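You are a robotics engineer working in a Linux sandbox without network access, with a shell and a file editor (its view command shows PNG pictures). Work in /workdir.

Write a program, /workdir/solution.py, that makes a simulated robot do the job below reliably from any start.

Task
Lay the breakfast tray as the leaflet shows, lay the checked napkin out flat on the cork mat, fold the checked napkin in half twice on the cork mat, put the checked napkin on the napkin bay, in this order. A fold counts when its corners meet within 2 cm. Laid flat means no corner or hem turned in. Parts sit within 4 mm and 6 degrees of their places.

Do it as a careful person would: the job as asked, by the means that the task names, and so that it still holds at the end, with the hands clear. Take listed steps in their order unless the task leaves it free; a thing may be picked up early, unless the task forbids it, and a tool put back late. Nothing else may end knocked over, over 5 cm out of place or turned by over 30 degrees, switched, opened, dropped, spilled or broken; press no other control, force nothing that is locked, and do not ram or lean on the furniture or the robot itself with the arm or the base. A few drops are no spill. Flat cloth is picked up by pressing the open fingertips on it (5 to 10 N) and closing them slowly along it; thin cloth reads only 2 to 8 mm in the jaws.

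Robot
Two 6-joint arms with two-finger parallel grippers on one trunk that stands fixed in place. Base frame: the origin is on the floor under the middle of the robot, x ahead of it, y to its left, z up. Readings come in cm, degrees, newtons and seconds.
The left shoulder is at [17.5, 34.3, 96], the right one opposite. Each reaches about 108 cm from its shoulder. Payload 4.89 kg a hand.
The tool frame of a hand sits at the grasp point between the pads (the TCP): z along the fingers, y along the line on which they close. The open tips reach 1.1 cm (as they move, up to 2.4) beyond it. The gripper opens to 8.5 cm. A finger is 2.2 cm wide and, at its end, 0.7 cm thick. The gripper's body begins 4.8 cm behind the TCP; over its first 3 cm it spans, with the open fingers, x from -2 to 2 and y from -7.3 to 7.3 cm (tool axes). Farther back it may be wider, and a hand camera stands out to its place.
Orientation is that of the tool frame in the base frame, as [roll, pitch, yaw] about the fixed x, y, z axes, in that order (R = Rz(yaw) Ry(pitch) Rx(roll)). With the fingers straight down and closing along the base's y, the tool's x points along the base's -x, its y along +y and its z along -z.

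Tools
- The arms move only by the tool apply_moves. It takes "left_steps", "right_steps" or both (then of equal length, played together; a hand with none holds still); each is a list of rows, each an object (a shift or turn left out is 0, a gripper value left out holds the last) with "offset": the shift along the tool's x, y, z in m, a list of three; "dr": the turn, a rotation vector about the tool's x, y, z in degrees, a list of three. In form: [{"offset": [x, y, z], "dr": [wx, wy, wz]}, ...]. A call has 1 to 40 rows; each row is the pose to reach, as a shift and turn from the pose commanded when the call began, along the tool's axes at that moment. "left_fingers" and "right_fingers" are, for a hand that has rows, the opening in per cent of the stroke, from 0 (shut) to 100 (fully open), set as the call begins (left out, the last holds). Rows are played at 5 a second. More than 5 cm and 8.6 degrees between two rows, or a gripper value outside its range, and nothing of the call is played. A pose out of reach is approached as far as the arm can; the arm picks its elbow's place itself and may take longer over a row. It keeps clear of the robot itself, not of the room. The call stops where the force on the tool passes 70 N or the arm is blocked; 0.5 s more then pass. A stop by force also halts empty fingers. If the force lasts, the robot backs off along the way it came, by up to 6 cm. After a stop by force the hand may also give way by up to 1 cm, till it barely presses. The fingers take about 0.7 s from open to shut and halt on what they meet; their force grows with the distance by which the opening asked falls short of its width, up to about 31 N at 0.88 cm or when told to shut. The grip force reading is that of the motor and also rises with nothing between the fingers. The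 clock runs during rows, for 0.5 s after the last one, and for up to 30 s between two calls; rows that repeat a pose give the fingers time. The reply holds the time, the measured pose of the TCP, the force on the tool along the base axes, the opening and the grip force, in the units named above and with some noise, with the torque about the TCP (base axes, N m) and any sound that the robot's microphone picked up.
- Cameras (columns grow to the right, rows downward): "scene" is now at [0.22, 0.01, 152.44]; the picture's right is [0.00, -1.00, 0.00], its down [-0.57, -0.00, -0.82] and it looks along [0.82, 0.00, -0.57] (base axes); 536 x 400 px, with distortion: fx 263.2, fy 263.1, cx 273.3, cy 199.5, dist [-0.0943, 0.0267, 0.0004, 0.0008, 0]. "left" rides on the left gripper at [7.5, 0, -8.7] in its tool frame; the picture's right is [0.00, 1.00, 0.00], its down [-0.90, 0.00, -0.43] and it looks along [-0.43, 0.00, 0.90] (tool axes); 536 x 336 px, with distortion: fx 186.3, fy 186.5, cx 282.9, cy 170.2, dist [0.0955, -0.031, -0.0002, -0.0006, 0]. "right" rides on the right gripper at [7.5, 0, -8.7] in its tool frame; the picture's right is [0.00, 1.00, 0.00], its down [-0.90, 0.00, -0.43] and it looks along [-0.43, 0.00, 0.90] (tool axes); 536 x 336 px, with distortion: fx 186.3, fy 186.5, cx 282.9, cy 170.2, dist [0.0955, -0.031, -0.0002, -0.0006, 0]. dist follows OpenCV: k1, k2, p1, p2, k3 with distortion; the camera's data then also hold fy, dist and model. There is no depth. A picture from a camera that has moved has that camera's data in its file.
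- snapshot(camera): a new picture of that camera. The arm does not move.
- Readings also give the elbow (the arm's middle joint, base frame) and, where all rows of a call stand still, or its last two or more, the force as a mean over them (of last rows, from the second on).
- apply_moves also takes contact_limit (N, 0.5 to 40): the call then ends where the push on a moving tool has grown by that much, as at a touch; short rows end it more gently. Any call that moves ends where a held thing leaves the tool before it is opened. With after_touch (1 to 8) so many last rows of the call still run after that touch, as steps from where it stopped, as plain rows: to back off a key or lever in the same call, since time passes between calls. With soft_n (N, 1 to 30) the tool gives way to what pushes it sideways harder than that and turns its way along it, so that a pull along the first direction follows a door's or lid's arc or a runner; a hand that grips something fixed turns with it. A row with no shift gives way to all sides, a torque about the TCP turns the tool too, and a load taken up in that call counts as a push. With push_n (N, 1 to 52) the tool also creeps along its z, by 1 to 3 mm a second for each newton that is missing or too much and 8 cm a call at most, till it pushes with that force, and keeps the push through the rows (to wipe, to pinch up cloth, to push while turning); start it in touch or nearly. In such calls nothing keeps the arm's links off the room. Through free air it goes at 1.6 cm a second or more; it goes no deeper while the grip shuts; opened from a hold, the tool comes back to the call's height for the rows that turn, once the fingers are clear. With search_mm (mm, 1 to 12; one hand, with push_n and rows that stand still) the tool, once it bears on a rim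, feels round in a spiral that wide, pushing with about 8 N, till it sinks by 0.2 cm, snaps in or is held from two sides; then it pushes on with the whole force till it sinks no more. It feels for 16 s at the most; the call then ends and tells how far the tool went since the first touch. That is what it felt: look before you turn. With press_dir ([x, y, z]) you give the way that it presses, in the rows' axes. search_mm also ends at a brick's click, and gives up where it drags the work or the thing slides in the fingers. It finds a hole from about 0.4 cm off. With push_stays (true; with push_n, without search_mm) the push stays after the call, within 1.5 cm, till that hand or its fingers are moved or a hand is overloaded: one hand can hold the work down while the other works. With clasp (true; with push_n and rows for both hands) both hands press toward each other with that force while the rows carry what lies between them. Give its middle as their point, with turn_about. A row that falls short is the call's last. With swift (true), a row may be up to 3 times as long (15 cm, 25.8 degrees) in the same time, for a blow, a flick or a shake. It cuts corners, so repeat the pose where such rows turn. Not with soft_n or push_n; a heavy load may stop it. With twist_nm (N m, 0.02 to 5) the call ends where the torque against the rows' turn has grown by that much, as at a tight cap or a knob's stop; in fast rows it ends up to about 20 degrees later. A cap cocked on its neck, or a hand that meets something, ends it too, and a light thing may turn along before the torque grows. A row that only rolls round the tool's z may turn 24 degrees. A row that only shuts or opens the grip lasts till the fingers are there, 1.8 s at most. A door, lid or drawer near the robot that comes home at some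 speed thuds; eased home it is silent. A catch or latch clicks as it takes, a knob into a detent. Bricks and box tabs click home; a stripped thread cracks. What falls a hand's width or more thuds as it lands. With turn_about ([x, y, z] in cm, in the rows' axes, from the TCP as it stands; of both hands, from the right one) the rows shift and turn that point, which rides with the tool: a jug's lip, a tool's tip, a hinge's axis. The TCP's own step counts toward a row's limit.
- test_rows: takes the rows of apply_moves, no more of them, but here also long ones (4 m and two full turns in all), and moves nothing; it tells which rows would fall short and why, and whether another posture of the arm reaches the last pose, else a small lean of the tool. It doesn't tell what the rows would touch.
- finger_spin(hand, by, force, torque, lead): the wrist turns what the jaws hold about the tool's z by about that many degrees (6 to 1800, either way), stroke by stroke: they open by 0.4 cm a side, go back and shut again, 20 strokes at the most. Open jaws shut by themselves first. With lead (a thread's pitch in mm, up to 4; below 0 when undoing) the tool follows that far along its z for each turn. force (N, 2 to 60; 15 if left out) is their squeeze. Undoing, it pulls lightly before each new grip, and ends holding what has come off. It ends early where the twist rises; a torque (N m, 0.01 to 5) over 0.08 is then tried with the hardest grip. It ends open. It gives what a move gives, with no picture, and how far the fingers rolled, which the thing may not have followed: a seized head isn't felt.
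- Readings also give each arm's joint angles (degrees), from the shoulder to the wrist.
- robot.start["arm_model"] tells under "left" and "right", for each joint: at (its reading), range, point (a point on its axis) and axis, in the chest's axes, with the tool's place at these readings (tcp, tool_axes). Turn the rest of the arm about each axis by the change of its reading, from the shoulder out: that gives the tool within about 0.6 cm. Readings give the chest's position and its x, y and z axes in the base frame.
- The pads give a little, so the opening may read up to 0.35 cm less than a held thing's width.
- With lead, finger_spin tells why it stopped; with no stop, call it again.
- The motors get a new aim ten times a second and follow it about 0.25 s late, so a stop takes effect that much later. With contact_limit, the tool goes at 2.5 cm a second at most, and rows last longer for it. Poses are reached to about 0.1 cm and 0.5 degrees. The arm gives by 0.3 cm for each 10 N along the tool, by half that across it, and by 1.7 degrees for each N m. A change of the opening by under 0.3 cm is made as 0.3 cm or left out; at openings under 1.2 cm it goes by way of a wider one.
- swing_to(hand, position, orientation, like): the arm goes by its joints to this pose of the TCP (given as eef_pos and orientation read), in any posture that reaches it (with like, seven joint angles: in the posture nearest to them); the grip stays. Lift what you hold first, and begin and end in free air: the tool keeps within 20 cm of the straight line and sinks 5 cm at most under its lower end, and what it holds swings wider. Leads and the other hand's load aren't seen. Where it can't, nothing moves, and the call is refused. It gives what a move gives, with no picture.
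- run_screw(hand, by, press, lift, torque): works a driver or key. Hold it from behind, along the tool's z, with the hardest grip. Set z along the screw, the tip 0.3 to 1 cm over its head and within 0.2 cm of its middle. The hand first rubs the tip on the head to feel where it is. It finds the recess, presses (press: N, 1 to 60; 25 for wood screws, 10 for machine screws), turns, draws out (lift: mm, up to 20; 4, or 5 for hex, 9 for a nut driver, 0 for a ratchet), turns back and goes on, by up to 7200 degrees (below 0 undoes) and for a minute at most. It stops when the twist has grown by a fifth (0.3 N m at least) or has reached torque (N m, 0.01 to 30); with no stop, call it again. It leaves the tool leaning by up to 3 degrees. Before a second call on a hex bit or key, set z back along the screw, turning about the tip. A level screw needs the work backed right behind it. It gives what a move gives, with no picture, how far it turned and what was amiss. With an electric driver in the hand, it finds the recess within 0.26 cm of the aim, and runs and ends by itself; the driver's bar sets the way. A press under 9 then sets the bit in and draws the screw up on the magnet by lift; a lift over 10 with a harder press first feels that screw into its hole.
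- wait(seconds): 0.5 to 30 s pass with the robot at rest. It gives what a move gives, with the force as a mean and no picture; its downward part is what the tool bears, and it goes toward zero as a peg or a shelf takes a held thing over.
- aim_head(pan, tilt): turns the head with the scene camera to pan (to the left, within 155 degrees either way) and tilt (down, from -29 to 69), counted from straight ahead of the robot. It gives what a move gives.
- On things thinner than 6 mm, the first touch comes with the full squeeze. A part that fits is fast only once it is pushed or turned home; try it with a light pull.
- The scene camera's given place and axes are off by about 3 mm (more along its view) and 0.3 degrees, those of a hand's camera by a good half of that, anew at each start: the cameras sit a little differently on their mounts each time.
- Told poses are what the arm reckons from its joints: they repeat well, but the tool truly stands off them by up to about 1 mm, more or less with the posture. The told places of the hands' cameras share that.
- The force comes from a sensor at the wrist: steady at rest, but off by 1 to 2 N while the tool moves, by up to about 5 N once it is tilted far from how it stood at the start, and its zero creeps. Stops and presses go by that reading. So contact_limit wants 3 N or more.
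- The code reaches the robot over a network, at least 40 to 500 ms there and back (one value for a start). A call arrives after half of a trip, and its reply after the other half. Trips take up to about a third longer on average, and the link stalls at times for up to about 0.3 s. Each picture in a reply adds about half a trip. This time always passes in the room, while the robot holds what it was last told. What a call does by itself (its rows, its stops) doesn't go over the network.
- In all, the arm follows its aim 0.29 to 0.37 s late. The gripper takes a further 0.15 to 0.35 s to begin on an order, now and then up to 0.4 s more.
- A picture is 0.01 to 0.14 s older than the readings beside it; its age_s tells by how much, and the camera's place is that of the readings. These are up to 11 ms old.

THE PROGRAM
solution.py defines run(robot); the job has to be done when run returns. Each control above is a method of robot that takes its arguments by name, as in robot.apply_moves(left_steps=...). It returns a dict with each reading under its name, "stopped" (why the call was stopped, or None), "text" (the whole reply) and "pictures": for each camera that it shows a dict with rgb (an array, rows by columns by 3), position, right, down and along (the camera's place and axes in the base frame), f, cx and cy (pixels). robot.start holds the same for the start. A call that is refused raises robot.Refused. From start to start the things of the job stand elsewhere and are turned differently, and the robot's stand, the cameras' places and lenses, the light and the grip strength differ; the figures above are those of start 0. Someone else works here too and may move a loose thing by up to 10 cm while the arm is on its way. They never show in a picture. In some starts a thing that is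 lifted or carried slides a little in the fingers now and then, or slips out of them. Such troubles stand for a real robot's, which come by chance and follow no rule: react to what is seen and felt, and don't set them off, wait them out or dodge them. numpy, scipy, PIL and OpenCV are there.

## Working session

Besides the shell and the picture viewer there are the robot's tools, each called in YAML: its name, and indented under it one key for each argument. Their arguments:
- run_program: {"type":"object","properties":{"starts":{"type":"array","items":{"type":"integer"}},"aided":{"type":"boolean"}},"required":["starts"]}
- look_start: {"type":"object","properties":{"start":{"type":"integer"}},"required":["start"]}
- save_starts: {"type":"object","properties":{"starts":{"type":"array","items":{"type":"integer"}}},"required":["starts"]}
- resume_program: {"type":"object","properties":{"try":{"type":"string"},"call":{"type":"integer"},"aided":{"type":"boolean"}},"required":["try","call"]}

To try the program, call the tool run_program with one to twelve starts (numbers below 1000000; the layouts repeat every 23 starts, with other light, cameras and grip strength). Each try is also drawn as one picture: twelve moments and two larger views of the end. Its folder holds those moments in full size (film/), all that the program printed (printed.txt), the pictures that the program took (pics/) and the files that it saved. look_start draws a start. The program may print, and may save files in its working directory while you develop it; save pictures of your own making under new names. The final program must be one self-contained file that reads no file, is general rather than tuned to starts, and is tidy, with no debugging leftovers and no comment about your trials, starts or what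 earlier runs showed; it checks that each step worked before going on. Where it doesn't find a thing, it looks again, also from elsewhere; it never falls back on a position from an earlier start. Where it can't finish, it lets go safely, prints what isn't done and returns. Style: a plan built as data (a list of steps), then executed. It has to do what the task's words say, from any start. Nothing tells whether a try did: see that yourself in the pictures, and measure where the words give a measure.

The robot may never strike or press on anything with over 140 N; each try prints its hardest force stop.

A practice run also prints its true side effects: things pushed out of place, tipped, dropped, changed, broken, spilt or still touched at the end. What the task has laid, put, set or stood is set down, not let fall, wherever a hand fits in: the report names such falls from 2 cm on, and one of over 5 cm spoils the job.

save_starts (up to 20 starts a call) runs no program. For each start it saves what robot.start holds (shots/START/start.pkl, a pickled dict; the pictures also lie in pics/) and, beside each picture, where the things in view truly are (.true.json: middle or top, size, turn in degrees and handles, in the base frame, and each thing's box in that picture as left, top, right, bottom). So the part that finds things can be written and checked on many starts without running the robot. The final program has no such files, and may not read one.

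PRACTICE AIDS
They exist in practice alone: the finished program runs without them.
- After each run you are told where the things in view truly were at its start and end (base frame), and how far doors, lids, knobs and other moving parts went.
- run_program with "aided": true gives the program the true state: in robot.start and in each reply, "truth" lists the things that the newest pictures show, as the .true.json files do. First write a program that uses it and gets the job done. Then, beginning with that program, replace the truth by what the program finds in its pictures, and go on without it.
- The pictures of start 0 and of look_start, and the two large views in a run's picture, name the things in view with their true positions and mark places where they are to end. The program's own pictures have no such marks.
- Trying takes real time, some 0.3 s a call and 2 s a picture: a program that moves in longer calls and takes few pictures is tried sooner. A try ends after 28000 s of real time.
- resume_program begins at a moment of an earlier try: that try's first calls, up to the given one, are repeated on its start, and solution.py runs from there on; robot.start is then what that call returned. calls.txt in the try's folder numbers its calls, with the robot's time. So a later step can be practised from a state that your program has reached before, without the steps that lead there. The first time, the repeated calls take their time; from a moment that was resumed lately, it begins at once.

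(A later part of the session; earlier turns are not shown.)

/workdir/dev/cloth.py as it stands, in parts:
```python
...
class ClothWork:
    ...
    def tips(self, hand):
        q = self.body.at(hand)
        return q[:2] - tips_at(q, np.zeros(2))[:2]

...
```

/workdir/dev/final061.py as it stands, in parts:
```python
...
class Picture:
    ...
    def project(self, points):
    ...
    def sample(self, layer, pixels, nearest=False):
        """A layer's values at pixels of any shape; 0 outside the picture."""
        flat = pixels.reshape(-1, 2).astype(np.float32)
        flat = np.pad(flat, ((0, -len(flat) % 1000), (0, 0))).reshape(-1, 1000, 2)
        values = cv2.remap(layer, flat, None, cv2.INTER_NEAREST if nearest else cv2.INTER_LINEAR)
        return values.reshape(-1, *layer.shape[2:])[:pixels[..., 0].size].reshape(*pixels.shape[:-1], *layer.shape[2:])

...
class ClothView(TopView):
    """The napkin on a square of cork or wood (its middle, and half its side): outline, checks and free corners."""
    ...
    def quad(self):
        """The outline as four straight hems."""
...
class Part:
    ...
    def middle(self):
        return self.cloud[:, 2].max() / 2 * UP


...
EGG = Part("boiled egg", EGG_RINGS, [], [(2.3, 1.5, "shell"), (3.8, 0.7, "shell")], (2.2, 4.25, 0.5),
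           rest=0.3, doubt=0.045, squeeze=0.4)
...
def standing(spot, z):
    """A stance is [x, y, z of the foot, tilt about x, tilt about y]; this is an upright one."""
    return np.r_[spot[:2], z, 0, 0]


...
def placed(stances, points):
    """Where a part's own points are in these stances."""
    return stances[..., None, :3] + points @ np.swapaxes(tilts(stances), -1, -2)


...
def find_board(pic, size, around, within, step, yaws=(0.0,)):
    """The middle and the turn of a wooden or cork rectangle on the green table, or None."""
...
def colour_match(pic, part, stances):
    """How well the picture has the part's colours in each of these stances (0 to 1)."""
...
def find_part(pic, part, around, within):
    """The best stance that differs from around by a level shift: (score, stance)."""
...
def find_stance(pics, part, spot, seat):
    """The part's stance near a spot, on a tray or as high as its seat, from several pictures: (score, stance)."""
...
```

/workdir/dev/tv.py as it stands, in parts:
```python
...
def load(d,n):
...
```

run_program:
  starts: [1024,1025,1026,1027,1028,1029,1030,1031,1032,1033,1034,1035]

```text
start 1024: the program ran to its end; ended at 681 s after 328 calls; force stops 0; side effects: none; picture: runs/062_start1024/film.png
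truly, at the start (base frame, cm): juice glass middle [98.3, 46.6, 78.2], turned -2.0 degrees; salt shaker middle [93.0, 40.4, 77.6], turned -2.0 degrees; marmalade pot middle [87.8, 47.3, 76.6], turned -2.0 degrees; egg cup middle [77.7, 48.0, 76.3], turned -2.0 degrees; marmalade pot lid middle [82.1, 41.6, 75.8], turned -2.0 degrees; boiled egg middle [70.6, 42.3, 77.5], turned -2.0 degrees; checked napkin middle [85.2, -8.5, 76.1], its own corners [[79.6, -5.0, 74.1], [85.5, -16.5, 74.1], [85.2, -8.3, 79.8], [81.5, 2.7, 74.1]], 18% lying open; cork mat top [85.0, -12.0, 74.0], turned -90.0 degrees; napkin bay top [76.6, 22.5, 74.6], turned -90.0 degrees
truly, at the end (base frame, cm): juice glass middle [99.4, 27.3, 78.4], turned -14.0 degrees; salt shaker middle [99.6, 17.2, 77.8], turned -16.0 degrees; marmalade pot middle [90.9, 17.4, 76.8], turned -22.0 degrees; egg cup middle [90.7, 27.6, 76.5], turned -4.0 degrees; marmalade pot lid middle [91.0, 17.5, 79.8], turned -18.0 degrees; boiled egg middle [90.7, 27.6, 79.9], turned -11.0 degrees; checked napkin middle [76.5, 22.0, 74.9], its own corners [[70.1, 29.3, 75.4], [69.6, 29.0, 75.3], [69.4, 30.6, 75.1], [69.3, 30.8, 75.0]], 27% lying open; cork mat top [85.0, -12.0, 74.0], turned -90.0 degrees; napkin bay top [76.6, 22.5, 74.6], turned -90.0 degrees
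lay the egg cup on the tray: the fingers met something on the way to the egg cup
The job is done.

start 1025: the program ran to its end; ended at 667 s after 310 calls; force stops 0; side effects: none; picture: runs/062_start1025/film.png
truly, at the start (base frame, cm): juice glass middle [98.3, 56.1, 78.2], turned 1.0 degrees; salt shaker middle [93.4, 49.5, 77.6], turned 1.0 degrees; marmalade pot middle [87.8, 56.1, 76.6], turned 1.0 degrees; egg cup middle [77.6, 56.3, 76.3], turned 1.0 degrees; marmalade pot lid middle [80.9, 48.6, 75.9], turned -132.0 degrees; boiled egg middle [70.9, 50.2, 77.5], turned 1.0 degrees; checked napkin middle [82.4, 3.3, 76.3], its own corners [[77.6, 3.1, 74.4], [86.3, -5.2, 74.3], [80.0, 0.6, 78.4], [76.8, 12.9, 74.1]], 16% lying open; cork mat top [85.0, -2.0, 74.0], turned -90.0 degrees; napkin bay top [76.6, 32.5, 74.6], turned -90.0 degrees
truly, at the end (base frame, cm): juice glass middle [99.2, 37.3, 78.4], turned -10.0 degrees; salt shaker middle [99.5, 27.3, 77.8], turned -13.0 degrees; marmalade pot middle [91.0, 27.5, 76.8], turned -19.0 degrees; egg cup middle [90.7, 37.6, 76.5], turned -14.0 degrees; marmalade pot lid middle [91.1, 27.6, 79.8], turned -146.0 degrees; boiled egg middle [90.7, 37.6, 79.9], turned -10.0 degrees; checked napkin middle [76.6, 31.7, 75.0], its own corners [[70.3, 39.9, 74.8], [69.7, 39.5, 74.7], [69.4, 39.6, 75.0], [69.9, 39.7, 74.7]], 25% lying open; cork mat top [85.0, -2.0, 74.0], turned -90.0 degrees; napkin bay top [76.6, 32.5, 74.6], turned -90.0 degrees
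The job is done.

start 1026: the program ran to its end; ended at 557 s after 251 calls; force stops 0; side effects: none; picture: runs/062_start1026/film.png
truly, at the start (base frame, cm): juice glass middle [97.5, 51.4, 78.2], turned -3.0 degrees; salt shaker middle [92.1, 45.2, 77.6], turned -3.0 degrees; marmalade pot middle [87.0, 52.2, 76.6], turned -3.0 degrees; egg cup middle [76.8, 53.0, 76.3], turned -3.0 degrees; marmalade pot lid middle [79.2, 46.3, 75.8], turned -17.0 degrees; boiled egg middle [69.7, 47.4, 77.5], turned -3.0 degrees; checked napkin middle [80.5, -8.6, 75.9], its own corners [[73.4, -9.7, 74.1], [84.7, -15.5, 74.2], [92.5, -10.3, 74.1], [70.7, -0.6, 74.1]], 26% lying open; cork mat top [85.0, -7.0, 74.0], turned -90.0 degrees; napkin bay top [76.6, 27.5, 74.6], turned -90.0 degrees
truly, at the end (base frame, cm): juice glass middle [99.3, 32.3, 78.4], turned -15.0 degrees; salt shaker middle [99.7, 22.3, 77.8], turned -17.0 degrees; marmalade pot middle [91.1, 22.5, 76.8], turned -23.0 degrees; egg cup middle [90.7, 32.6, 76.5], turned -79.0 degrees; marmalade pot lid middle [91.1, 22.5, 79.8], turned -33.0 degrees; boiled egg middle [90.7, 32.5, 79.9], turned -14.0 degrees; checked napkin middle [76.5, 26.9, 74.9], its own corners [[69.9, 35.1, 74.7], [69.4, 34.8, 74.7], [69.6, 34.1, 76.0], [69.7, 35.0, 74.6]], 25% lying open; cork mat top [85.0, -7.0, 74.0], turned -90.0 degrees; napkin bay top [76.6, 27.5, 74.6], turned -90.0 degrees
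The job is done.

start 1027: the program ran to its end; ended at 1859 s after 789 calls; force stops 0; side effects: none; picture: runs/062_start1027/film.png
truly, at the start (base frame, cm): juice glass middle [103.3, 46.8, 78.2], turned -6.0 degrees; salt shaker middle [97.7, 40.8, 77.6], turned -6.0 degrees; marmalade pot middle [92.9, 48.1, 76.6], turned -6.0 degrees; egg cup middle [86.2, 50.8, 76.3], turned -64.0 degrees; marmalade pot lid middle [86.8, 42.7, 75.8], turned -6.0 degrees; boiled egg middle [75.4, 44.1, 77.5], turned -6.0 degrees; checked napkin middle [84.9, -15.3, 75.9], its own corners [[78.8, -13.3, 74.1], [86.0, -24.9, 74.3], [79.8, -18.8, 78.5], [82.1, -2.4, 74.1]], 19% lying open; cork mat top [90.0, -12.0, 74.0], turned -90.0 degrees; napkin bay top [81.6, 22.5, 74.6], turned -90.0 degrees; breakfast tray middle [90.0, 22.5, 74.9], turned -90.0 degrees; crockery tray middle [89.6, 45.7, 75.0], turned -96.0 degrees
truly, at the end (base frame, cm): juice glass middle [103.4, 23.3, 78.4], turned -15.0 degrees; salt shaker middle [104.0, 13.3, 77.8], turned -17.0 degrees; marmalade pot middle [95.5, 13.1, 76.8], turned -29.0 degrees; egg cup middle [94.8, 23.1, 76.5], turned -72.0 degrees; marmalade pot lid middle [95.6, 13.1, 79.8], turned -23.0 degrees; boiled egg middle [94.8, 23.1, 79.9], turned -18.0 degrees; checked napkin middle [88.4, -13.4, 74.2], its own corners [[103.4, -27.7, 76.0], [73.4, -27.9, 75.2], [73.6, 2.4, 74.1], [101.4, -1.4, 74.9]], 96% lying open; cork mat top [90.0, -12.0, 74.0], turned -90.0 degrees; napkin bay top [80.9, 17.7, 74.6], turned -88.0 degrees
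lay the marmalade pot on the tray: stopped in row 13 (left hand): the held thing left the tool; the commanded pose is now the measured one
laying the napkin out anew: stopped in row 5 (left hand): the arm was blocked (forearm on something outside); the commanded pose is now the measured one
fold the napkin in half again: the napkin does not lie as it should
lay the napkin out flat: the napkin does not come to lie flat
lay the napkin out flat: the napkin does not come to lie flat
Not done: lay the napkin out flat; fold the napkin in half; turn the folded napkin; fold the napkin in half again; look where the tray stands; put the napkin on the napkin bay; check the napkin in the bay

start 1028: the program ran to its end; ended at 543 s after 261 calls; force stops 0; side effects: none; picture: runs/062_start1028/film.png
truly, at the start (base frame, cm): juice glass middle [98.8, 53.7, 78.2], turned -3.0 degrees; salt shaker middle [93.5, 47.5, 77.6], turned -3.0 degrees; marmalade pot middle [88.4, 54.4, 76.6], turned -3.0 degrees; egg cup middle [78.2, 55.3, 76.3], turned -3.0 degrees; marmalade pot lid middle [78.3, 47.7, 75.9], turned -46.0 degrees; boiled egg middle [71.1, 49.6, 77.5], turned -3.0 degrees; checked napkin middle [87.3, -9.0, 76.0], its own corners [[81.8, -8.3, 74.1], [92.4, -15.2, 74.4], [85.8, -11.3, 77.8], [79.1, -0.2, 74.1]], 17% lying open; cork mat top [85.0, -7.0, 74.0], turned -90.0 degrees; napkin bay top [76.6, 27.5, 74.6], turned -90.0 degrees
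truly, at the end (base frame, cm): juice glass middle [99.3, 32.2, 78.4], turned -16.0 degrees; salt shaker middle [99.6, 22.3, 77.8], turned -19.0 degrees; marmalade pot middle [91.1, 22.4, 76.8], turned -24.0 degrees; egg cup middle [90.7, 32.5, 76.5], turned -51.0 degrees; marmalade pot lid middle [91.2, 22.4, 79.8], turned -63.0 degrees; boiled egg middle [90.7, 32.5, 79.9], turned -16.0 degrees; checked napkin middle [76.5, 27.2, 75.1], its own corners [[69.6, 34.7, 75.1], [68.9, 34.6, 75.5], [68.9, 34.7, 74.7], [69.8, 34.4, 75.3]], 25% lying open; cork mat top [85.0, -7.0, 74.0], turned -90.0 degrees; napkin bay top [76.6, 27.5, 74.6], turned -90.0 degrees
The job is done.

start 1029: the program ran to its end; ended at 932 s after 396 calls; force stops 0; side effects: none; picture: runs/062_start1029/film.png
truly, at the start (base frame, cm): juice glass middle [98.9, 54.9, 78.2], turned 4.0 degrees; salt shaker middle [94.3, 48.1, 77.6], turned 4.0 degrees; marmalade pot middle [88.4, 54.5, 76.6], turned 4.0 degrees; egg cup middle [78.2, 54.1, 76.3], turned 4.0 degrees; marmalade pot lid middle [83.3, 48.2, 75.8], turned 4.0 degrees; boiled egg middle [71.8, 47.7, 77.5], turned 4.0 degrees; checked napkin middle [81.4, -12.1, 76.0], its own corners [[75.5, -11.5, 74.1], [86.2, -18.6, 74.1], [77.9, -12.5, 79.0], [72.6, -4.4, 74.1]], 17% lying open; cork mat top [85.0, -7.0, 74.0], turned -90.0 degrees; napkin bay top [76.6, 27.5, 74.6], turned -90.0 degrees; crockery tray middle [85.6, 51.6, 75.0], turned -86.0 degrees; breakfast tray middle [85.0, 27.5, 74.9], turned -90.0 degrees
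truly, at the end (base frame, cm): juice glass middle [99.4, 32.3, 78.4], turned -10.0 degrees; salt shaker middle [99.6, 22.2, 77.8], turned -12.0 degrees; marmalade pot middle [91.1, 22.5, 76.8], turned -19.0 degrees; egg cup middle [90.7, 32.5, 76.5], turned -12.0 degrees; marmalade pot lid middle [91.0, 22.6, 79.8], turned -14.0 degrees; boiled egg middle [93.2, 47.8, 76.4], turned -91.0 degrees; checked napkin middle [81.4, -12.1, 76.0], its own corners [[75.5, -11.5, 74.1], [86.2, -18.6, 74.1], [77.9, -12.5, 79.0], [72.6, -4.4, 74.1]], 17% lying open; cork mat top [85.0, -7.0, 74.0], turned -90.0 degrees; napkin bay top [76.6, 27.5, 74.6], turned -90.0 degrees
lay the boiled egg on the tray: stopped in row 6 (left hand): the held thing left the tool; the commanded pose is now the measured one
lay the boiled egg on the tray: the boiled egg is not to be found
lay the boiled egg on the tray: the boiled egg is not to be found
lay the boiled egg on the tray: the boiled egg is not to be found
lay the boiled egg on the tray: the boiled egg is not to be found
lay the boiled egg on the tray: the boiled egg is not to be found
Not done: lay the boiled egg on the tray; feel for the table's edge; lay the napkin out flat; fold the napkin in half; turn the folded napkin; fold the napkin in half again; look where the tray stands; put the napkin on the napkin bay; check the napkin in the bay

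start 1030: the program ran to its end; ended at 850 s after 404 calls; force stops 0; side effects: none; picture: runs/062_start1030/film.png
truly, at the start (base frame, cm): juice glass middle [98.9, 60.7, 78.2], turned 2.0 degrees; salt shaker middle [94.2, 54.0, 77.6], turned 2.0 degrees; marmalade pot middle [88.4, 60.4, 76.6], turned 2.0 degrees; egg cup middle [78.2, 60.3, 76.3], turned 2.0 degrees; marmalade pot lid middle [83.2, 54.3, 75.8], turned 2.0 degrees; boiled egg middle [71.7, 54.0, 77.5], turned 2.0 degrees; checked napkin middle [82.7, 4.1, 75.8], its own corners [[78.1, 8.1, 74.3], [84.1, -4.2, 74.3], [79.5, 1.4, 78.1], [77.2, 15.2, 74.1]], 19% lying open; cork mat top [85.0, 3.0, 74.0], turned -90.0 degrees; napkin bay top [76.6, 37.5, 74.6], turned -90.0 degrees; breakfast tray middle [85.0, 37.5, 74.9], turned -90.0 degrees; crockery tray middle [85.5, 57.6, 75.0], turned -88.0 degrees
truly, at the end (base frame, cm): juice glass middle [99.3, 42.3, 78.4], turned -9.0 degrees; salt shaker middle [99.6, 32.2, 77.8], turned -13.0 degrees; marmalade pot middle [91.0, 32.6, 76.8], turned -16.0 degrees; egg cup middle [90.7, 42.4, 76.5], turned -1.0 degrees; marmalade pot lid middle [91.0, 32.6, 79.8], turned -13.0 degrees; boiled egg middle [90.7, 42.4, 79.9], turned -8.0 degrees; checked napkin middle [76.1, 36.9, 74.9], its own corners [[69.3, 44.9, 75.0], [68.3, 44.2, 75.2], [69.2, 44.1, 75.2], [68.9, 44.7, 74.6]], 26% lying open; cork mat top [85.0, 3.0, 74.0], turned -90.0 degrees; napkin bay top [76.6, 37.5, 74.6], turned -90.0 degrees
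The job is done.

start 1031: the program ran to its end; ended at 580 s after 263 calls; force stops 0; side effects: none; picture: runs/062_start1031/film.png
truly, at the start (base frame, cm): juice glass middle [97.7, 40.4, 78.2], turned -6.0 degrees; salt shaker middle [92.0, 34.5, 77.6], turned -6.0 degrees; marmalade pot middle [87.2, 41.8, 76.6], turned -6.0 degrees; egg cup middle [78.7, 43.5, 76.3], turned 167.0 degrees; marmalade pot lid middle [78.9, 35.9, 75.8], turned 5.0 degrees; boiled egg middle [69.7, 38.0, 77.5], turned -6.0 degrees; checked napkin middle [82.1, -14.7, 75.9], its own corners [[76.4, -14.1, 74.1], [86.2, -22.4, 74.2], [79.3, -19.0, 76.4], [74.5, -4.8, 74.2]], 17% lying open; cork mat top [85.0, -17.0, 74.0], turned -90.0 degrees; napkin bay top [76.6, 17.5, 74.6], turned -90.0 degrees
truly, at the end (base frame, cm): juice glass middle [99.3, 22.2, 78.4], turned -17.0 degrees; salt shaker middle [99.6, 12.4, 77.8], turned -20.0 degrees; marmalade pot middle [91.1, 12.4, 76.8], turned -25.0 degrees; egg cup middle [90.7, 22.5, 76.5], turned -167.0 degrees; marmalade pot lid middle [91.2, 12.4, 79.8], turned -9.0 degrees; boiled egg middle [90.7, 22.5, 79.9], turned -18.0 degrees; checked napkin middle [76.4, 16.6, 74.9], its own corners [[69.8, 24.3, 75.2], [69.5, 24.3, 74.9], [69.8, 24.8, 74.7], [69.1, 24.7, 74.7]], 26% lying open; cork mat top [85.0, -17.0, 74.0], turned -90.0 degrees; napkin bay top [76.6, 17.5, 74.6], turned -90.0 degrees
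The job is done.

start 1032: the program ran to its end; ended at 548 s after 249 calls; force stops 0; side effects: none; picture: runs/062_start1032/film.png
truly, at the start (base frame, cm): juice glass middle [97.9, 49.9, 78.2], turned 2.0 degrees; salt shaker middle [93.1, 43.3, 77.6], turned 2.0 degrees; marmalade pot middle [87.4, 49.8, 76.6], turned 2.0 degrees; egg cup middle [77.2, 49.8, 76.3], turned 2.0 degrees; marmalade pot lid middle [82.1, 43.8, 75.8], turned 2.0 degrees; boiled egg middle [70.6, 43.7, 77.5], turned 2.0 degrees; checked napkin middle [90.1, -8.4, 76.0], its own corners [[84.8, -6.1, 74.1], [89.3, -18.0, 74.3], [89.4, -2.3, 76.9], [89.7, 4.5, 74.1]], 20% lying open; cork mat top [85.0, -7.0, 74.0], turned -90.0 degrees; napkin bay top [76.6, 27.5, 74.6], turned -90.0 degrees
truly, at the end (base frame, cm): juice glass middle [99.3, 32.5, 78.4], turned -10.0 degrees; salt shaker middle [99.6, 22.3, 77.8], turned -11.0 degrees; marmalade pot middle [91.0, 22.6, 76.8], turned -17.0 degrees; egg cup middle [90.6, 32.6, 76.5], turned -11.0 degrees; marmalade pot lid middle [91.1, 22.6, 79.8], turned -13.0 degrees; boiled egg middle [90.6, 32.6, 79.9], turned -6.0 degrees; checked napkin middle [76.1, 27.1, 74.9], its own corners [[68.7, 34.7, 75.3], [69.4, 34.9, 75.5], [68.8, 34.6, 74.7], [69.4, 34.5, 75.4]], 26% lying open; cork mat top [85.0, -7.0, 74.0], turned -90.0 degrees; napkin bay top [76.6, 27.5, 74.6], turned -90.0 degrees
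The job is done.

start 1033: the program ran to its end; ended at 653 s after 288 calls; force stops 0; side effects: none; picture: runs/062_start1033/film.png
truly, at the start (base frame, cm): juice glass middle [98.4, 39.6, 78.2], turned 0.0 degrees; salt shaker middle [93.4, 33.1, 77.6], turned 0.0 degrees; marmalade pot middle [87.9, 39.9, 76.6], turned 0.0 degrees; egg cup middle [76.3, 42.0, 76.3], turned 79.0 degrees; marmalade pot lid middle [82.4, 34.0, 75.8], turned 0.0 degrees; boiled egg middle [70.9, 34.2, 77.5], turned 0.0 degrees; checked napkin middle [83.0, -19.9, 76.0], its own corners [[77.8, -16.4, 74.1], [83.7, -28.6, 74.3], [79.5, -22.9, 78.0], [79.0, -9.0, 74.1]], 17% lying open; cork mat top [85.0, -17.0, 74.0], turned -90.0 degrees; napkin bay top [76.6, 17.5, 74.6], turned -90.0 degrees
truly, at the end (base frame, cm): juice glass middle [99.4, 22.3, 78.4], turned -11.0 degrees; salt shaker middle [99.6, 12.4, 77.8], turned -23.0 degrees; marmalade pot middle [91.1, 12.5, 76.8], turned -14.0 degrees; egg cup middle [90.7, 22.4, 76.5], turned 66.0 degrees; marmalade pot lid middle [91.2, 12.5, 79.8], turned -12.0 degrees; boiled egg middle [90.7, 22.4, 79.9], turned -7.0 degrees; checked napkin middle [76.6, 16.9, 74.9], its own corners [[69.1, 24.7, 74.7], [68.9, 24.3, 74.7], [69.7, 24.1, 75.2], [69.4, 24.0, 74.8]], 26% lying open; cork mat top [85.0, -17.0, 74.0], turned -90.0 degrees; napkin bay top [76.6, 17.5, 74.6], turned -90.0 degrees
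lay the marmalade pot on the tray: stopped in row 5 (left hand): the held thing left the tool; the commanded pose is now the measured one
The job is done.

start 1034: the program ran to its end; ended at 539 s after 258 calls; force stops 0; side effects: none; picture: runs/062_start1034/film.png
truly, at the start (base frame, cm): juice glass middle [98.5, 58.2, 78.2], turned 4.0 degrees; salt shaker middle [94.0, 51.3, 77.6], turned 4.0 degrees; marmalade pot middle [88.0, 57.6, 76.6], turned 4.0 degrees; egg cup middle [77.8, 57.1, 76.3], turned 4.0 degrees; marmalade pot lid middle [83.0, 51.3, 75.8], turned 4.0 degrees; boiled egg middle [71.5, 50.7, 77.5], turned 4.0 degrees; checked napkin middle [83.1, 4.0, 76.0], its own corners [[77.6, 4.3, 74.1], [88.3, -3.8, 74.4], [82.1, -2.2, 78.1], [74.8, 13.9, 74.1]], 18% lying open; cork mat top [85.0, -2.0, 74.0], turned -90.0 degrees; napkin bay top [76.6, 32.5, 74.6], turned -90.0 degrees; breakfast tray middle [85.0, 32.5, 74.9], turned -90.0 degrees; crockery tray middle [85.2, 54.7, 75.0], turned -86.0 degrees
truly, at the end (base frame, cm): juice glass middle [99.3, 37.2, 78.4], turned -8.0 degrees; salt shaker middle [99.5, 27.3, 77.8], turned -11.0 degrees; marmalade pot middle [91.1, 27.5, 76.8], turned -17.0 degrees; egg cup middle [90.7, 37.6, 76.5], turned -1.0 degrees; marmalade pot lid middle [91.1, 27.5, 79.8], turned -12.0 degrees; boiled egg middle [90.7, 37.6, 79.9], turned -7.0 degrees; checked napkin middle [76.5, 32.3, 75.0], its own corners [[69.4, 39.8, 75.1], [69.7, 40.3, 75.3], [69.3, 39.9, 74.7], [69.6, 39.7, 75.2]], 26% lying open; cork mat top [85.0, -2.0, 74.0], turned -90.0 degrees; napkin bay top [76.6, 32.5, 74.6], turned -90.0 degrees
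The job is done.

start 1035: the program ran to its end; ended at 507 s after 248 calls; force stops 0; side effects: none; picture: runs/062_start1035/film.png
truly, at the start (base frame, cm): juice glass middle [98.5, 51.9, 78.2], turned -1.0 degrees; salt shaker middle [93.3, 45.5, 77.6], turned -1.0 degrees; marmalade pot middle [88.0, 52.3, 76.6], turned -1.0 degrees; egg cup middle [79.9, 51.8, 76.3], turned 94.0 degrees; marmalade pot lid middle [84.5, 45.3, 75.9], turned 177.0 degrees; boiled egg middle [70.9, 47.0, 77.5], turned -1.0 degrees; checked napkin middle [82.2, -10.0, 76.2], its own corners [[75.4, -9.8, 74.1], [85.2, -18.0, 74.3], [80.0, -14.5, 78.3], [72.6, -2.9, 74.1]], 19% lying open; cork mat top [85.0, -7.0, 74.0], turned -90.0 degrees; napkin bay top [76.6, 27.5, 74.6], turned -90.0 degrees; crockery tray middle [84.9, 49.7, 75.0], turned -91.0 degrees; breakfast tray middle [85.0, 27.5, 74.9], turned -90.0 degrees
truly, at the end (base frame, cm): juice glass middle [99.3, 32.3, 78.4], turned -14.0 degrees; salt shaker middle [99.5, 22.3, 77.8], turned -16.0 degrees; marmalade pot middle [91.1, 22.5, 76.8], turned -31.0 degrees; egg cup middle [90.6, 32.5, 76.5], turned 80.0 degrees; marmalade pot lid middle [91.1, 22.5, 79.8], turned 161.0 degrees; boiled egg middle [90.6, 32.5, 79.9], turned -13.0 degrees; checked napkin middle [76.3, 26.9, 74.9], its own corners [[69.0, 34.4, 75.1], [69.3, 34.8, 75.2], [69.0, 34.4, 74.7], [69.4, 34.6, 75.2]], 26% lying open; cork mat top [85.0, -7.0, 74.0], turned -90.0 degrees; napkin bay top [76.6, 27.5, 74.6], turned -90.0 degrees
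The job is done.
```

```bash
cd /workdir/dev; cp ../solution.py final062.py; cat > sh.py <<'E'
"""sh.py out cols run pics... raw pictures"""
import sys,glob,cv2,numpy as np
out,cols,d=sys.argv[1],int(sys.argv[2]),sys.argv[3]; ims=[]
for n in sys.argv[4:]:
    f=glob.glob(f'/workdir/runs/{d}/pics/{int(n):03d}_*.png')[0]; im=cv2.resize(cv2.imread(f),(450,282))
    lab=f.split('/')[-1][:-4]; cv2.putText(im,lab,(3,13),0,0.45,(0,0,0),3);cv2.putText(im,lab,(3,13),0,0.45,(0,255,255),1); ims.append(im)
while len(ims)%cols: ims.append(ims[0]*0)
cv2.imwrite(out,np.vstack([np.hstack(ims[k:k+cols]) for k in range(0,len(ims),cols)]))
E
ls ../runs/062_start1029/pics | grep png | tr '\n' ' ' | sed 's/.png//g; s/_left/l/g'; echo; grep -n "" ../runs/062_start1029/calls.txt | sed -n 60,100p | cut -d: -f2 | tr '\n' ';'; ls ../runs/062_start1027/film; grep -v "apply_moves$\|snapshot$" ../runs/062_start1027/calls.txt | head
```

```text
000l 000_right 000_scene 003_scene 005l 008l 010l 013l 015l 018l 020l 024l 035l 038l 041l 052l 055l 059l 069l 072l 075l 085l 088l 091l 101l 104l 107l 114l 116l 119l 121l 123l 126l 128l 130l 133l 136l 138l 140l 142l 145l 147l 150l 152l 154l 156l 159l 161l 163l 165l 168l 170l 173l 175l 177l 179l 182l 185l 187l 189l 192l 194l 196l 198l 200l 202l 205l 207l 209l 211l 213l 216l 218l 220l 222l 224l 227l 229l 231l 233l 235l 238l 240l 242l 244l 246l 249l 252l 254l 256l 258l 260l 262l 264l 267l 269l 271l 273l 275l 278l 280l 282l 284l 286l 288l 291l 293l 295l 297l 299l 301l 304l 306l 308l 310l 312l 314l 318l 320l 322l 324l 326l 328l 330l 332l 334l 337l 339l 341l 343l 345l 347l 349l 352l 354l 356l 358l 360l 362l 364l 366l 369l 371l 373l 375l 377l 379l 382l 384l 387l 389l 391l 393l 395l 397l 399l 401l 403l 405l 408l 410l 412l 414l 416l 418l 420l 422l 425l 427l 429l 431l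 433l 435l 437l 439l 441l 444l 
60 109.7 s apply_moves;61 115.0 s apply_moves;62 118.5 s apply_moves;63 119.6 s apply_moves;64 121.7 s apply_moves;65 122.8 s apply_moves;66 124.1 s apply_moves;67 124.2 s snapshot;68 127.1 s apply_moves;69 127.1 s snapshot;70 129.4 s apply_moves;71 132.9 s apply_moves;72 133.0 s snapshot;73 135.4 s apply_moves;74 140.9 s apply_moves;75 143.9 s apply_moves;76 145.0 s apply_moves;77 147.2 s apply_moves;78 148.1 s apply_moves;79 150.0 s apply_moves;80 150.1 s snapshot;81 153.7 s apply_moves;82 153.8 s snapshot;83 155.5 s apply_moves;84 158.8 s apply_moves;85 158.8 s snapshot;86 161.0 s apply_moves;87 163.1 s apply_moves;88 165.0 s apply_moves;89 166.1 s apply_moves;90 168.8 s apply_moves;91 168.9 s snapshot;92 171.2 s apply_moves;93 171.3 s snapshot;94 174.0 s apply_moves;95 174.1 s snapshot;96 178.2 s apply_moves;97 178.3 s snapshot;98 181.0 s apply_moves;99 181.1 s snapshot;100 183.8 s apply_moves;00_0s.png
01_52s.png
02_103s.png
03_173s.png
04_278s.png
05_435s.png
06_615s.png
07_808s.png
08_1009s.png
09_1248s.png
10_1543s.png
11_1859s.png
2 3.9 s aim_head
```

View /workdir/runs/062_start1027/film.png

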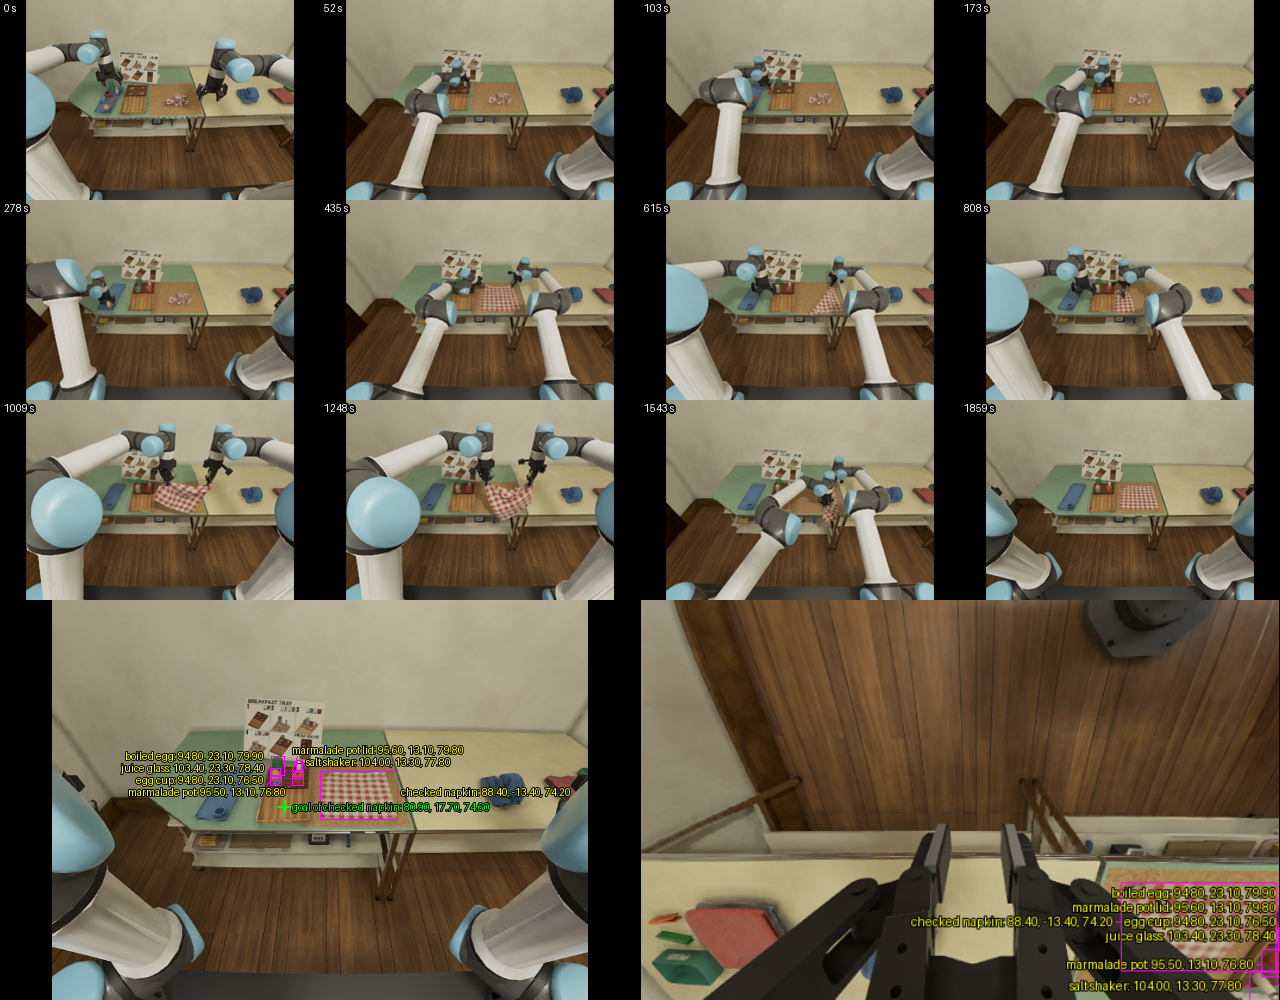

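```bash
cd /workdir/dev; python3 sh.py /tmp/a.png 4 062_start1029 107 116 119 121 126 128 130 133 136 138 140 142; cat > t29.py <<'E'
import sys,glob,cv2,numpy as np
from tv import S,load
d='062_start1027'; M=np.array([90,-12.])
for f in sorted(glob.glob(f'/workdir/runs/{d}/pics/*_[lr]*.png'))[1:]:
    b=f.split('/')[-1]; n=int(b[:3])
    if n<170: continue
    pic,_=load(d,b[:3]+b[4].upper())
    if pic.pos[2]>105:
        v=S.ClothView(pic,M)
        t=S.find_board(pic,S.TRAY_SIZE,[90,22],7,0.5,[0])
        q=v.quad() if v.area>800 else None
        print(b[:5],pic.pos.round(),round(v.area),t,*( (q.sides.round(1),q.short.round(1),q.tips[0].round(1)) if q else ()))
E
python3 t29.py
```

```text
179_r [ 76. -13. 116.] 194 [90. 19.  0.]
193_l [ 71.  -6. 106.] 636 [92. 12.  0.]
209_r [ 76. -13. 116.] 773 [90.  19.5  0. ]
221_l [ 71.  -6. 105.] 470 [92. 12.  0.]
227_l [ 71.  -6. 105.] 371 [92. 12.  0.]
242_r [ 76. -13. 116.] 961 [90. 19.  0.] [30.2 31.3 31.1 31. ] [ 0.6  0.4  0.3 -0.2] [102.7   0.3]
269_r [ 76. -13. 116.] 836 [89.5 19.   0. ] [29.9 29.9 25.7 30.7] [-0.4  0.3  0.2  0.6] [104.4   1.9]
281_l [ 71.  -6. 105.] 406 [91. 12.  0.]
287_l [ 71.  -6. 105.] 426 [91. 12.  0.]
302_r [ 76. -13. 116.] 758 [89.5 19.   0. ]
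314_l [ 71.  -6. 106.] 502 [91. 12.  0.]
319_l [ 71.  -6. 106.] 635 [91. 12.  0.]
334_r [ 76. -13. 116.] 965 [89.5 19.   0. ] [30.  31.2 31.6 31.1] [0.3 0.3 0.3 0.3] [102.8   0.8]
368_l [ 66. -14. 112.] 984 [89.5 12.   0. ] [30.5 31.4 31.7 31.4] [ 0.4  0.4  0.5 -0.1] [103.1   0.8]
386_l [ 66.  -8. 116.] 488 [89.5 18.5  0. ]
397_l [ 72.  -0. 115.] 414 [89.5 18.5  0. ]
400_r [ 76. -13. 116.] 423 [89.5 19.   0. ]
403_l [ 71.  -0. 116.] 412 [89.5 18.5  0. ]
409_r [ 76. -13. 116.] 423 [89.5 19.   0. ]
429_l [ 71.  -6. 106.] 414 [91. 12.  0.]
444_r [ 76. -13. 116.] 479 [89.5 19.   0. ]
463_l [ 71.  -6. 106.] 334 [91. 12.  0.]
479_l [ 71.  -6. 106.] 408 [91. 12.  0.]
494_r [ 76. -13. 116.] 620 [89.5 19.   0. ]
505_l [ 71.  -6. 105.] 703 [91. 12.  0.]
520_r [ 75. -13. 116.] 660 [89.5 19.   0. ]
539_l [ 71.  -6. 105.] 511 [91. 12.  0.]
553_r [ 76. -13. 116.] 817 [89.5 19.   0. ] [26.4 30.8 27.6 30.8] [0.4 0.5 1.2 3.2] [100.7  -0.7]
564_l [ 71.  -6. 106.] 494 [91. 12.  0.]
581_l [ 71.  -6. 105.] 447 [91. 12.  0.]
586_l [ 71.  -6. 105.] 450 [91. 12.  0.]
601_r [ 76. -13. 116.] 635 [89.5 19.   0. ]
612_l [ 71.  -6. 106.] 339 [91. 12.  0.]
618_l [ 71.  -6. 105.] 346 [91. 12.  0.]
641_l [ 71.  -6. 105.] 440 [91. 12.  0.]
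656_r [ 76. -13. 116.] 436 [89.5 19.   0. ]
667_l [ 71.  -6. 106.] 381 [91. 12.  0.]
672_l [ 71.  -6. 105.] 338 [91. 12.  0.]
687_r [ 76. -13. 116.] 664 [89.5 19.   0. ]
712_l [ 71.  -6. 106.] 342 [91. 12.  0.]
727_r [ 76. -13. 116.] 467 [89.5 19.   0. ]
745_l [ 71.  -6. 105.] 415 [91. 12.  0.]
762_l [ 71.  -6. 106.] 451 [91. 12.  0.]
776_r [ 76. -13. 116.] 888 [89.5 19.   0. ] [29.5 32.  31.3 27.8] [2.1 0.8 1.7 1.1] [105.6  -0.4]
795_r [ 76. -13. 117.] 947 [89.5 19.   0. ] [30.2 30.4 31.4 31.4] [0.4 1.9 1.2 1.1] [1.034e+02 1.000e-01]
833_r [ 76. -14. 116.] 871 [89.5 19.   0. ] [29.9 30.8 30.9 30.5] [0.5 1.8 0.6 6.6] [106.3  -3. ]
```

View /tmp/a.png

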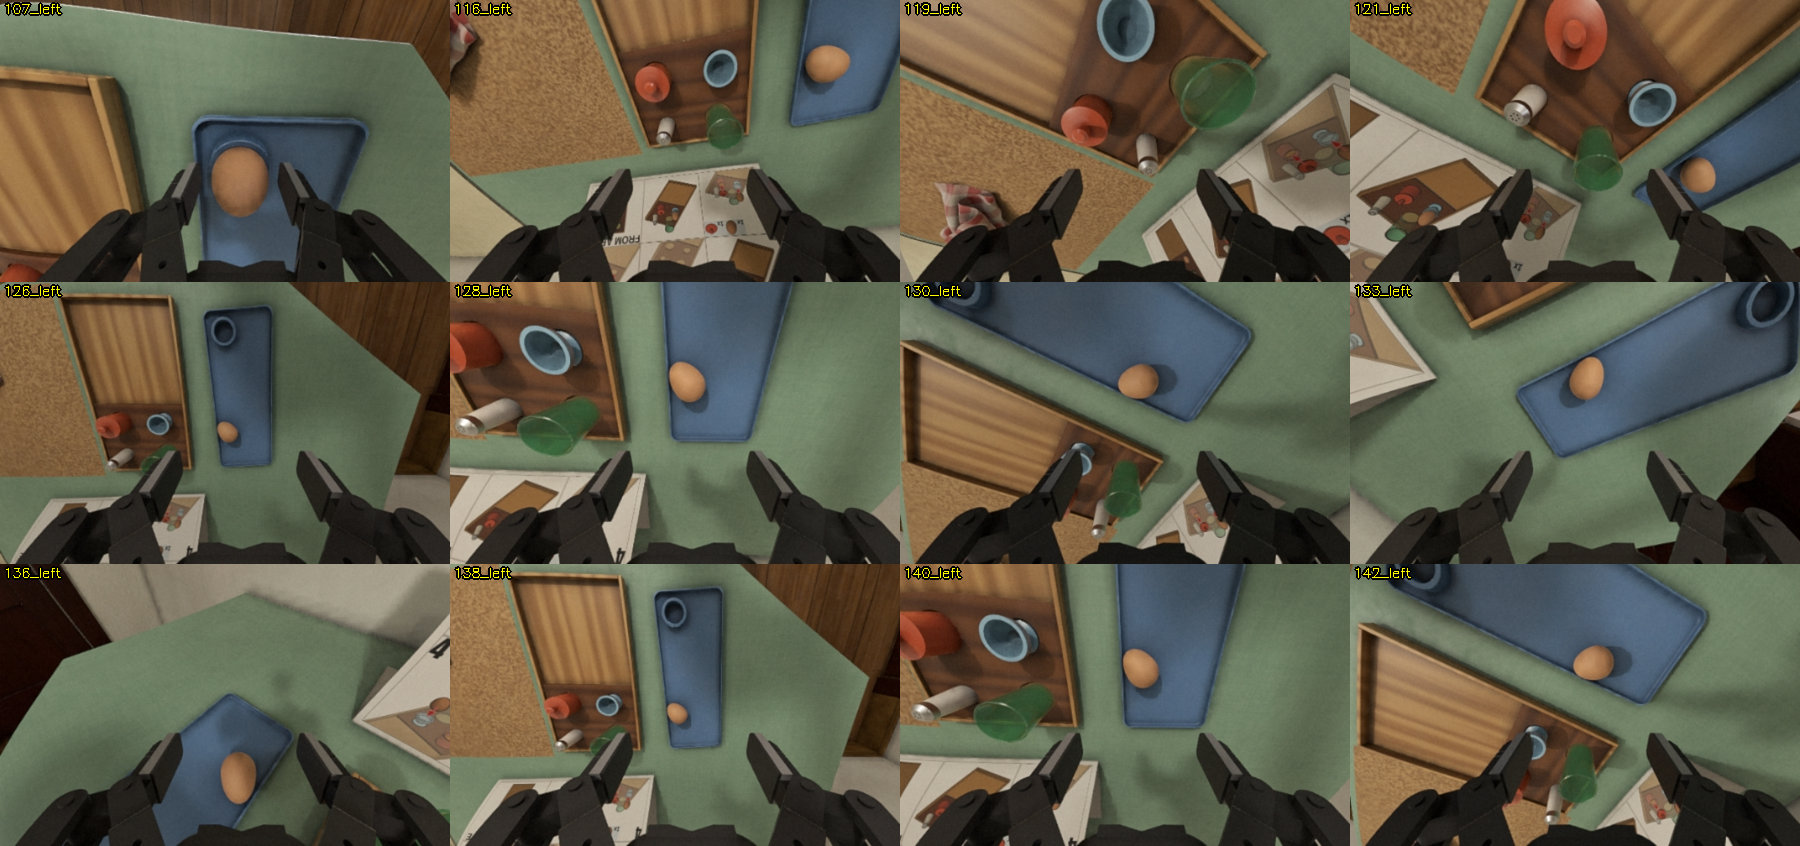

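```bash
cd /workdir/dev; cat > t30.py <<'E'
import sys,glob,cv2,numpy as np
from tv import S,load
np.set_printoptions(precision=2,suppress=True,linewidth=150)
d='062_start1029'
P=lambda n:load(d,f'{n}L')[0]
seat=S.standing([90.7,32.5],77.1)
for tri,h in (((128,130,133),136),((140,142,145),147),((150,152,154),156)):
    pics=[P(n) for n in tri]
    sc,st=S.find_stance(pics,S.EGG,np.array([93.2,47.8,76.4]),seat)
    print(sc,st,S.placed(st,S.EGG.middle[None]))
    p=P(h); print('  hover',p.pos,p.green,S.find_part(p,S.EGG,st,11), S.colour_match(p,S.EGG,st[None]), p.sample(p.tint,p.project(S.placed(st,S.EGG.middle[None]))))
d='062_start1027'
for f in sorted(glob.glob(f'/workdir/runs/{d}/pics/*_l*.png'))[1:]:
    n=int(f.split('/')[-1][:3])
    if n>170: break
    p=P(n); print(n,p.pos.round(),S.find_board(p,S.TRAY_SIZE,[90,22],7,0.5,[0]),end='; ')
E
python3 t30.py
```

```text
0.5645697165068154 [ 95.05  49.78  77.11  71.24 -74.49] [[93.09 47.91 76.49]]
  hover [89.14 44.28 97.12] [-0.13  0.23  4.75] (np.float64(0.12966433311634837), array([ 96.29,  50.5 ,  77.11,  71.24, -74.49])) [0.] [[0.42 0.11 0.11]]
0.5806729647637577 [ 95.09  49.75  77.16  70.53 -75.01] [[93.12 47.9  76.54]]
  hover [88.81 44.51 97.09] [-0.13  0.23  4.81] (np.float64(0.12288972074340275), array([ 96.35,  50.47,  77.16,  70.53, -75.01])) [0.] [[0.43 0.12 0.06]]
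0.6089088019597045 [ 95.3   49.77  76.72  59.92 -70.79] [[93.19 47.98 76.59]]
  hover [91.48 44.89 98.58] [-0.13  0.23  4.75] (np.float64(0.6281114427011724), array([ 95.16,  49.59,  76.72,  59.92, -70.79])) [0.99] [[0.4  0.12 0.27]]
5 [ 77.  18. 119.] [90.  22.5  0. ]; 8 [ 88.  25. 103.] [91. 22.  0.]; 10 [95. 32. 93.] None; 13 [91. 15. 92.] None; 15 [91. 24. 94.] None; 18 [ 81.  45. 113.] [90. 22.  0.]; 20 [86. 41. 91.] None; 24 [86. 41. 84.] None; 35 [94. 20. 91.] None; 38 [93. 46. 91.] None; 41 [93. 46. 86.] None; 53 [94. 29. 91.] None; 55 [84. 47. 94.] None; 59 [84. 47. 86.] None; 67 [ 76.  17. 119.] [90. 18.  0.]; 70 [ 88.  22. 102.] None; 72 [95. 29. 92.] None; 75 [90. 11. 92.] None; 77 [91. 21. 94.] None; 80 [ 81.  41. 113.] [90.  17.5  0. ]; 82 [88. 32. 97.] None; 84 [92. 36. 98.] [89. 18.  0.]; 87 [91. 27. 98.] None; 90 [85. 32. 93.] None; 93 [85. 32. 86.] None; 122 [88. 16. 96.] None; 124 [95. 26. 94.] [88.5 12.   0. ]; 127 [87.  3. 94.] None; 129 [78. 51. 95.] None; 133 [78. 51. 87.] None; 142 [88. 25. 95.] None; 144 [77. 43. 93.] None; 148 [77. 43. 85.] None; 157 [87. 16. 94.] None; 159 [67. 44. 95.] None; 163 [67. 44. 87.] None; 
```

```bash
cd /workdir/dev; python3 sh.py /tmp/a.png 4 062_start1027 55 59 67 80 82 84 386 397; python3 - <<'E'
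import sys; sys.path.insert(0,'/workdir/dev')
import cv2,numpy as np
from tv import S,load
ims=[]
for n in (136,147,156,166 if 0 else 165):
    p=load('062_start1029',f'{n}L')[0]
    im=(p.rgb*(0.45+0.55*p.free[...,None])).astype(np.uint8)[...,::-1]; ims.append(cv2.resize(im,(450,282)))
cv2.imwrite('/tmp/a.png',np.vstack([cv2.imread('/tmp/a.png'),np.hstack(ims)]))
E
sed -n 48,60p ../runs/062_start1027/calls.txt | tr '\n' ';'
```

```text
48 100.2 s apply_moves;49 102.8 s apply_moves;50 104.1 s apply_moves;51 106.8 s apply_moves;52 107.1 s snapshot;53 109.9 s apply_moves;54 110.2 s snapshot;55 113.4 s apply_moves;56 113.7 s snapshot;57 118.3 s apply_moves;58 118.6 s snapshot;59 121.8 s apply_moves;60 122.1 s snapshot;
```

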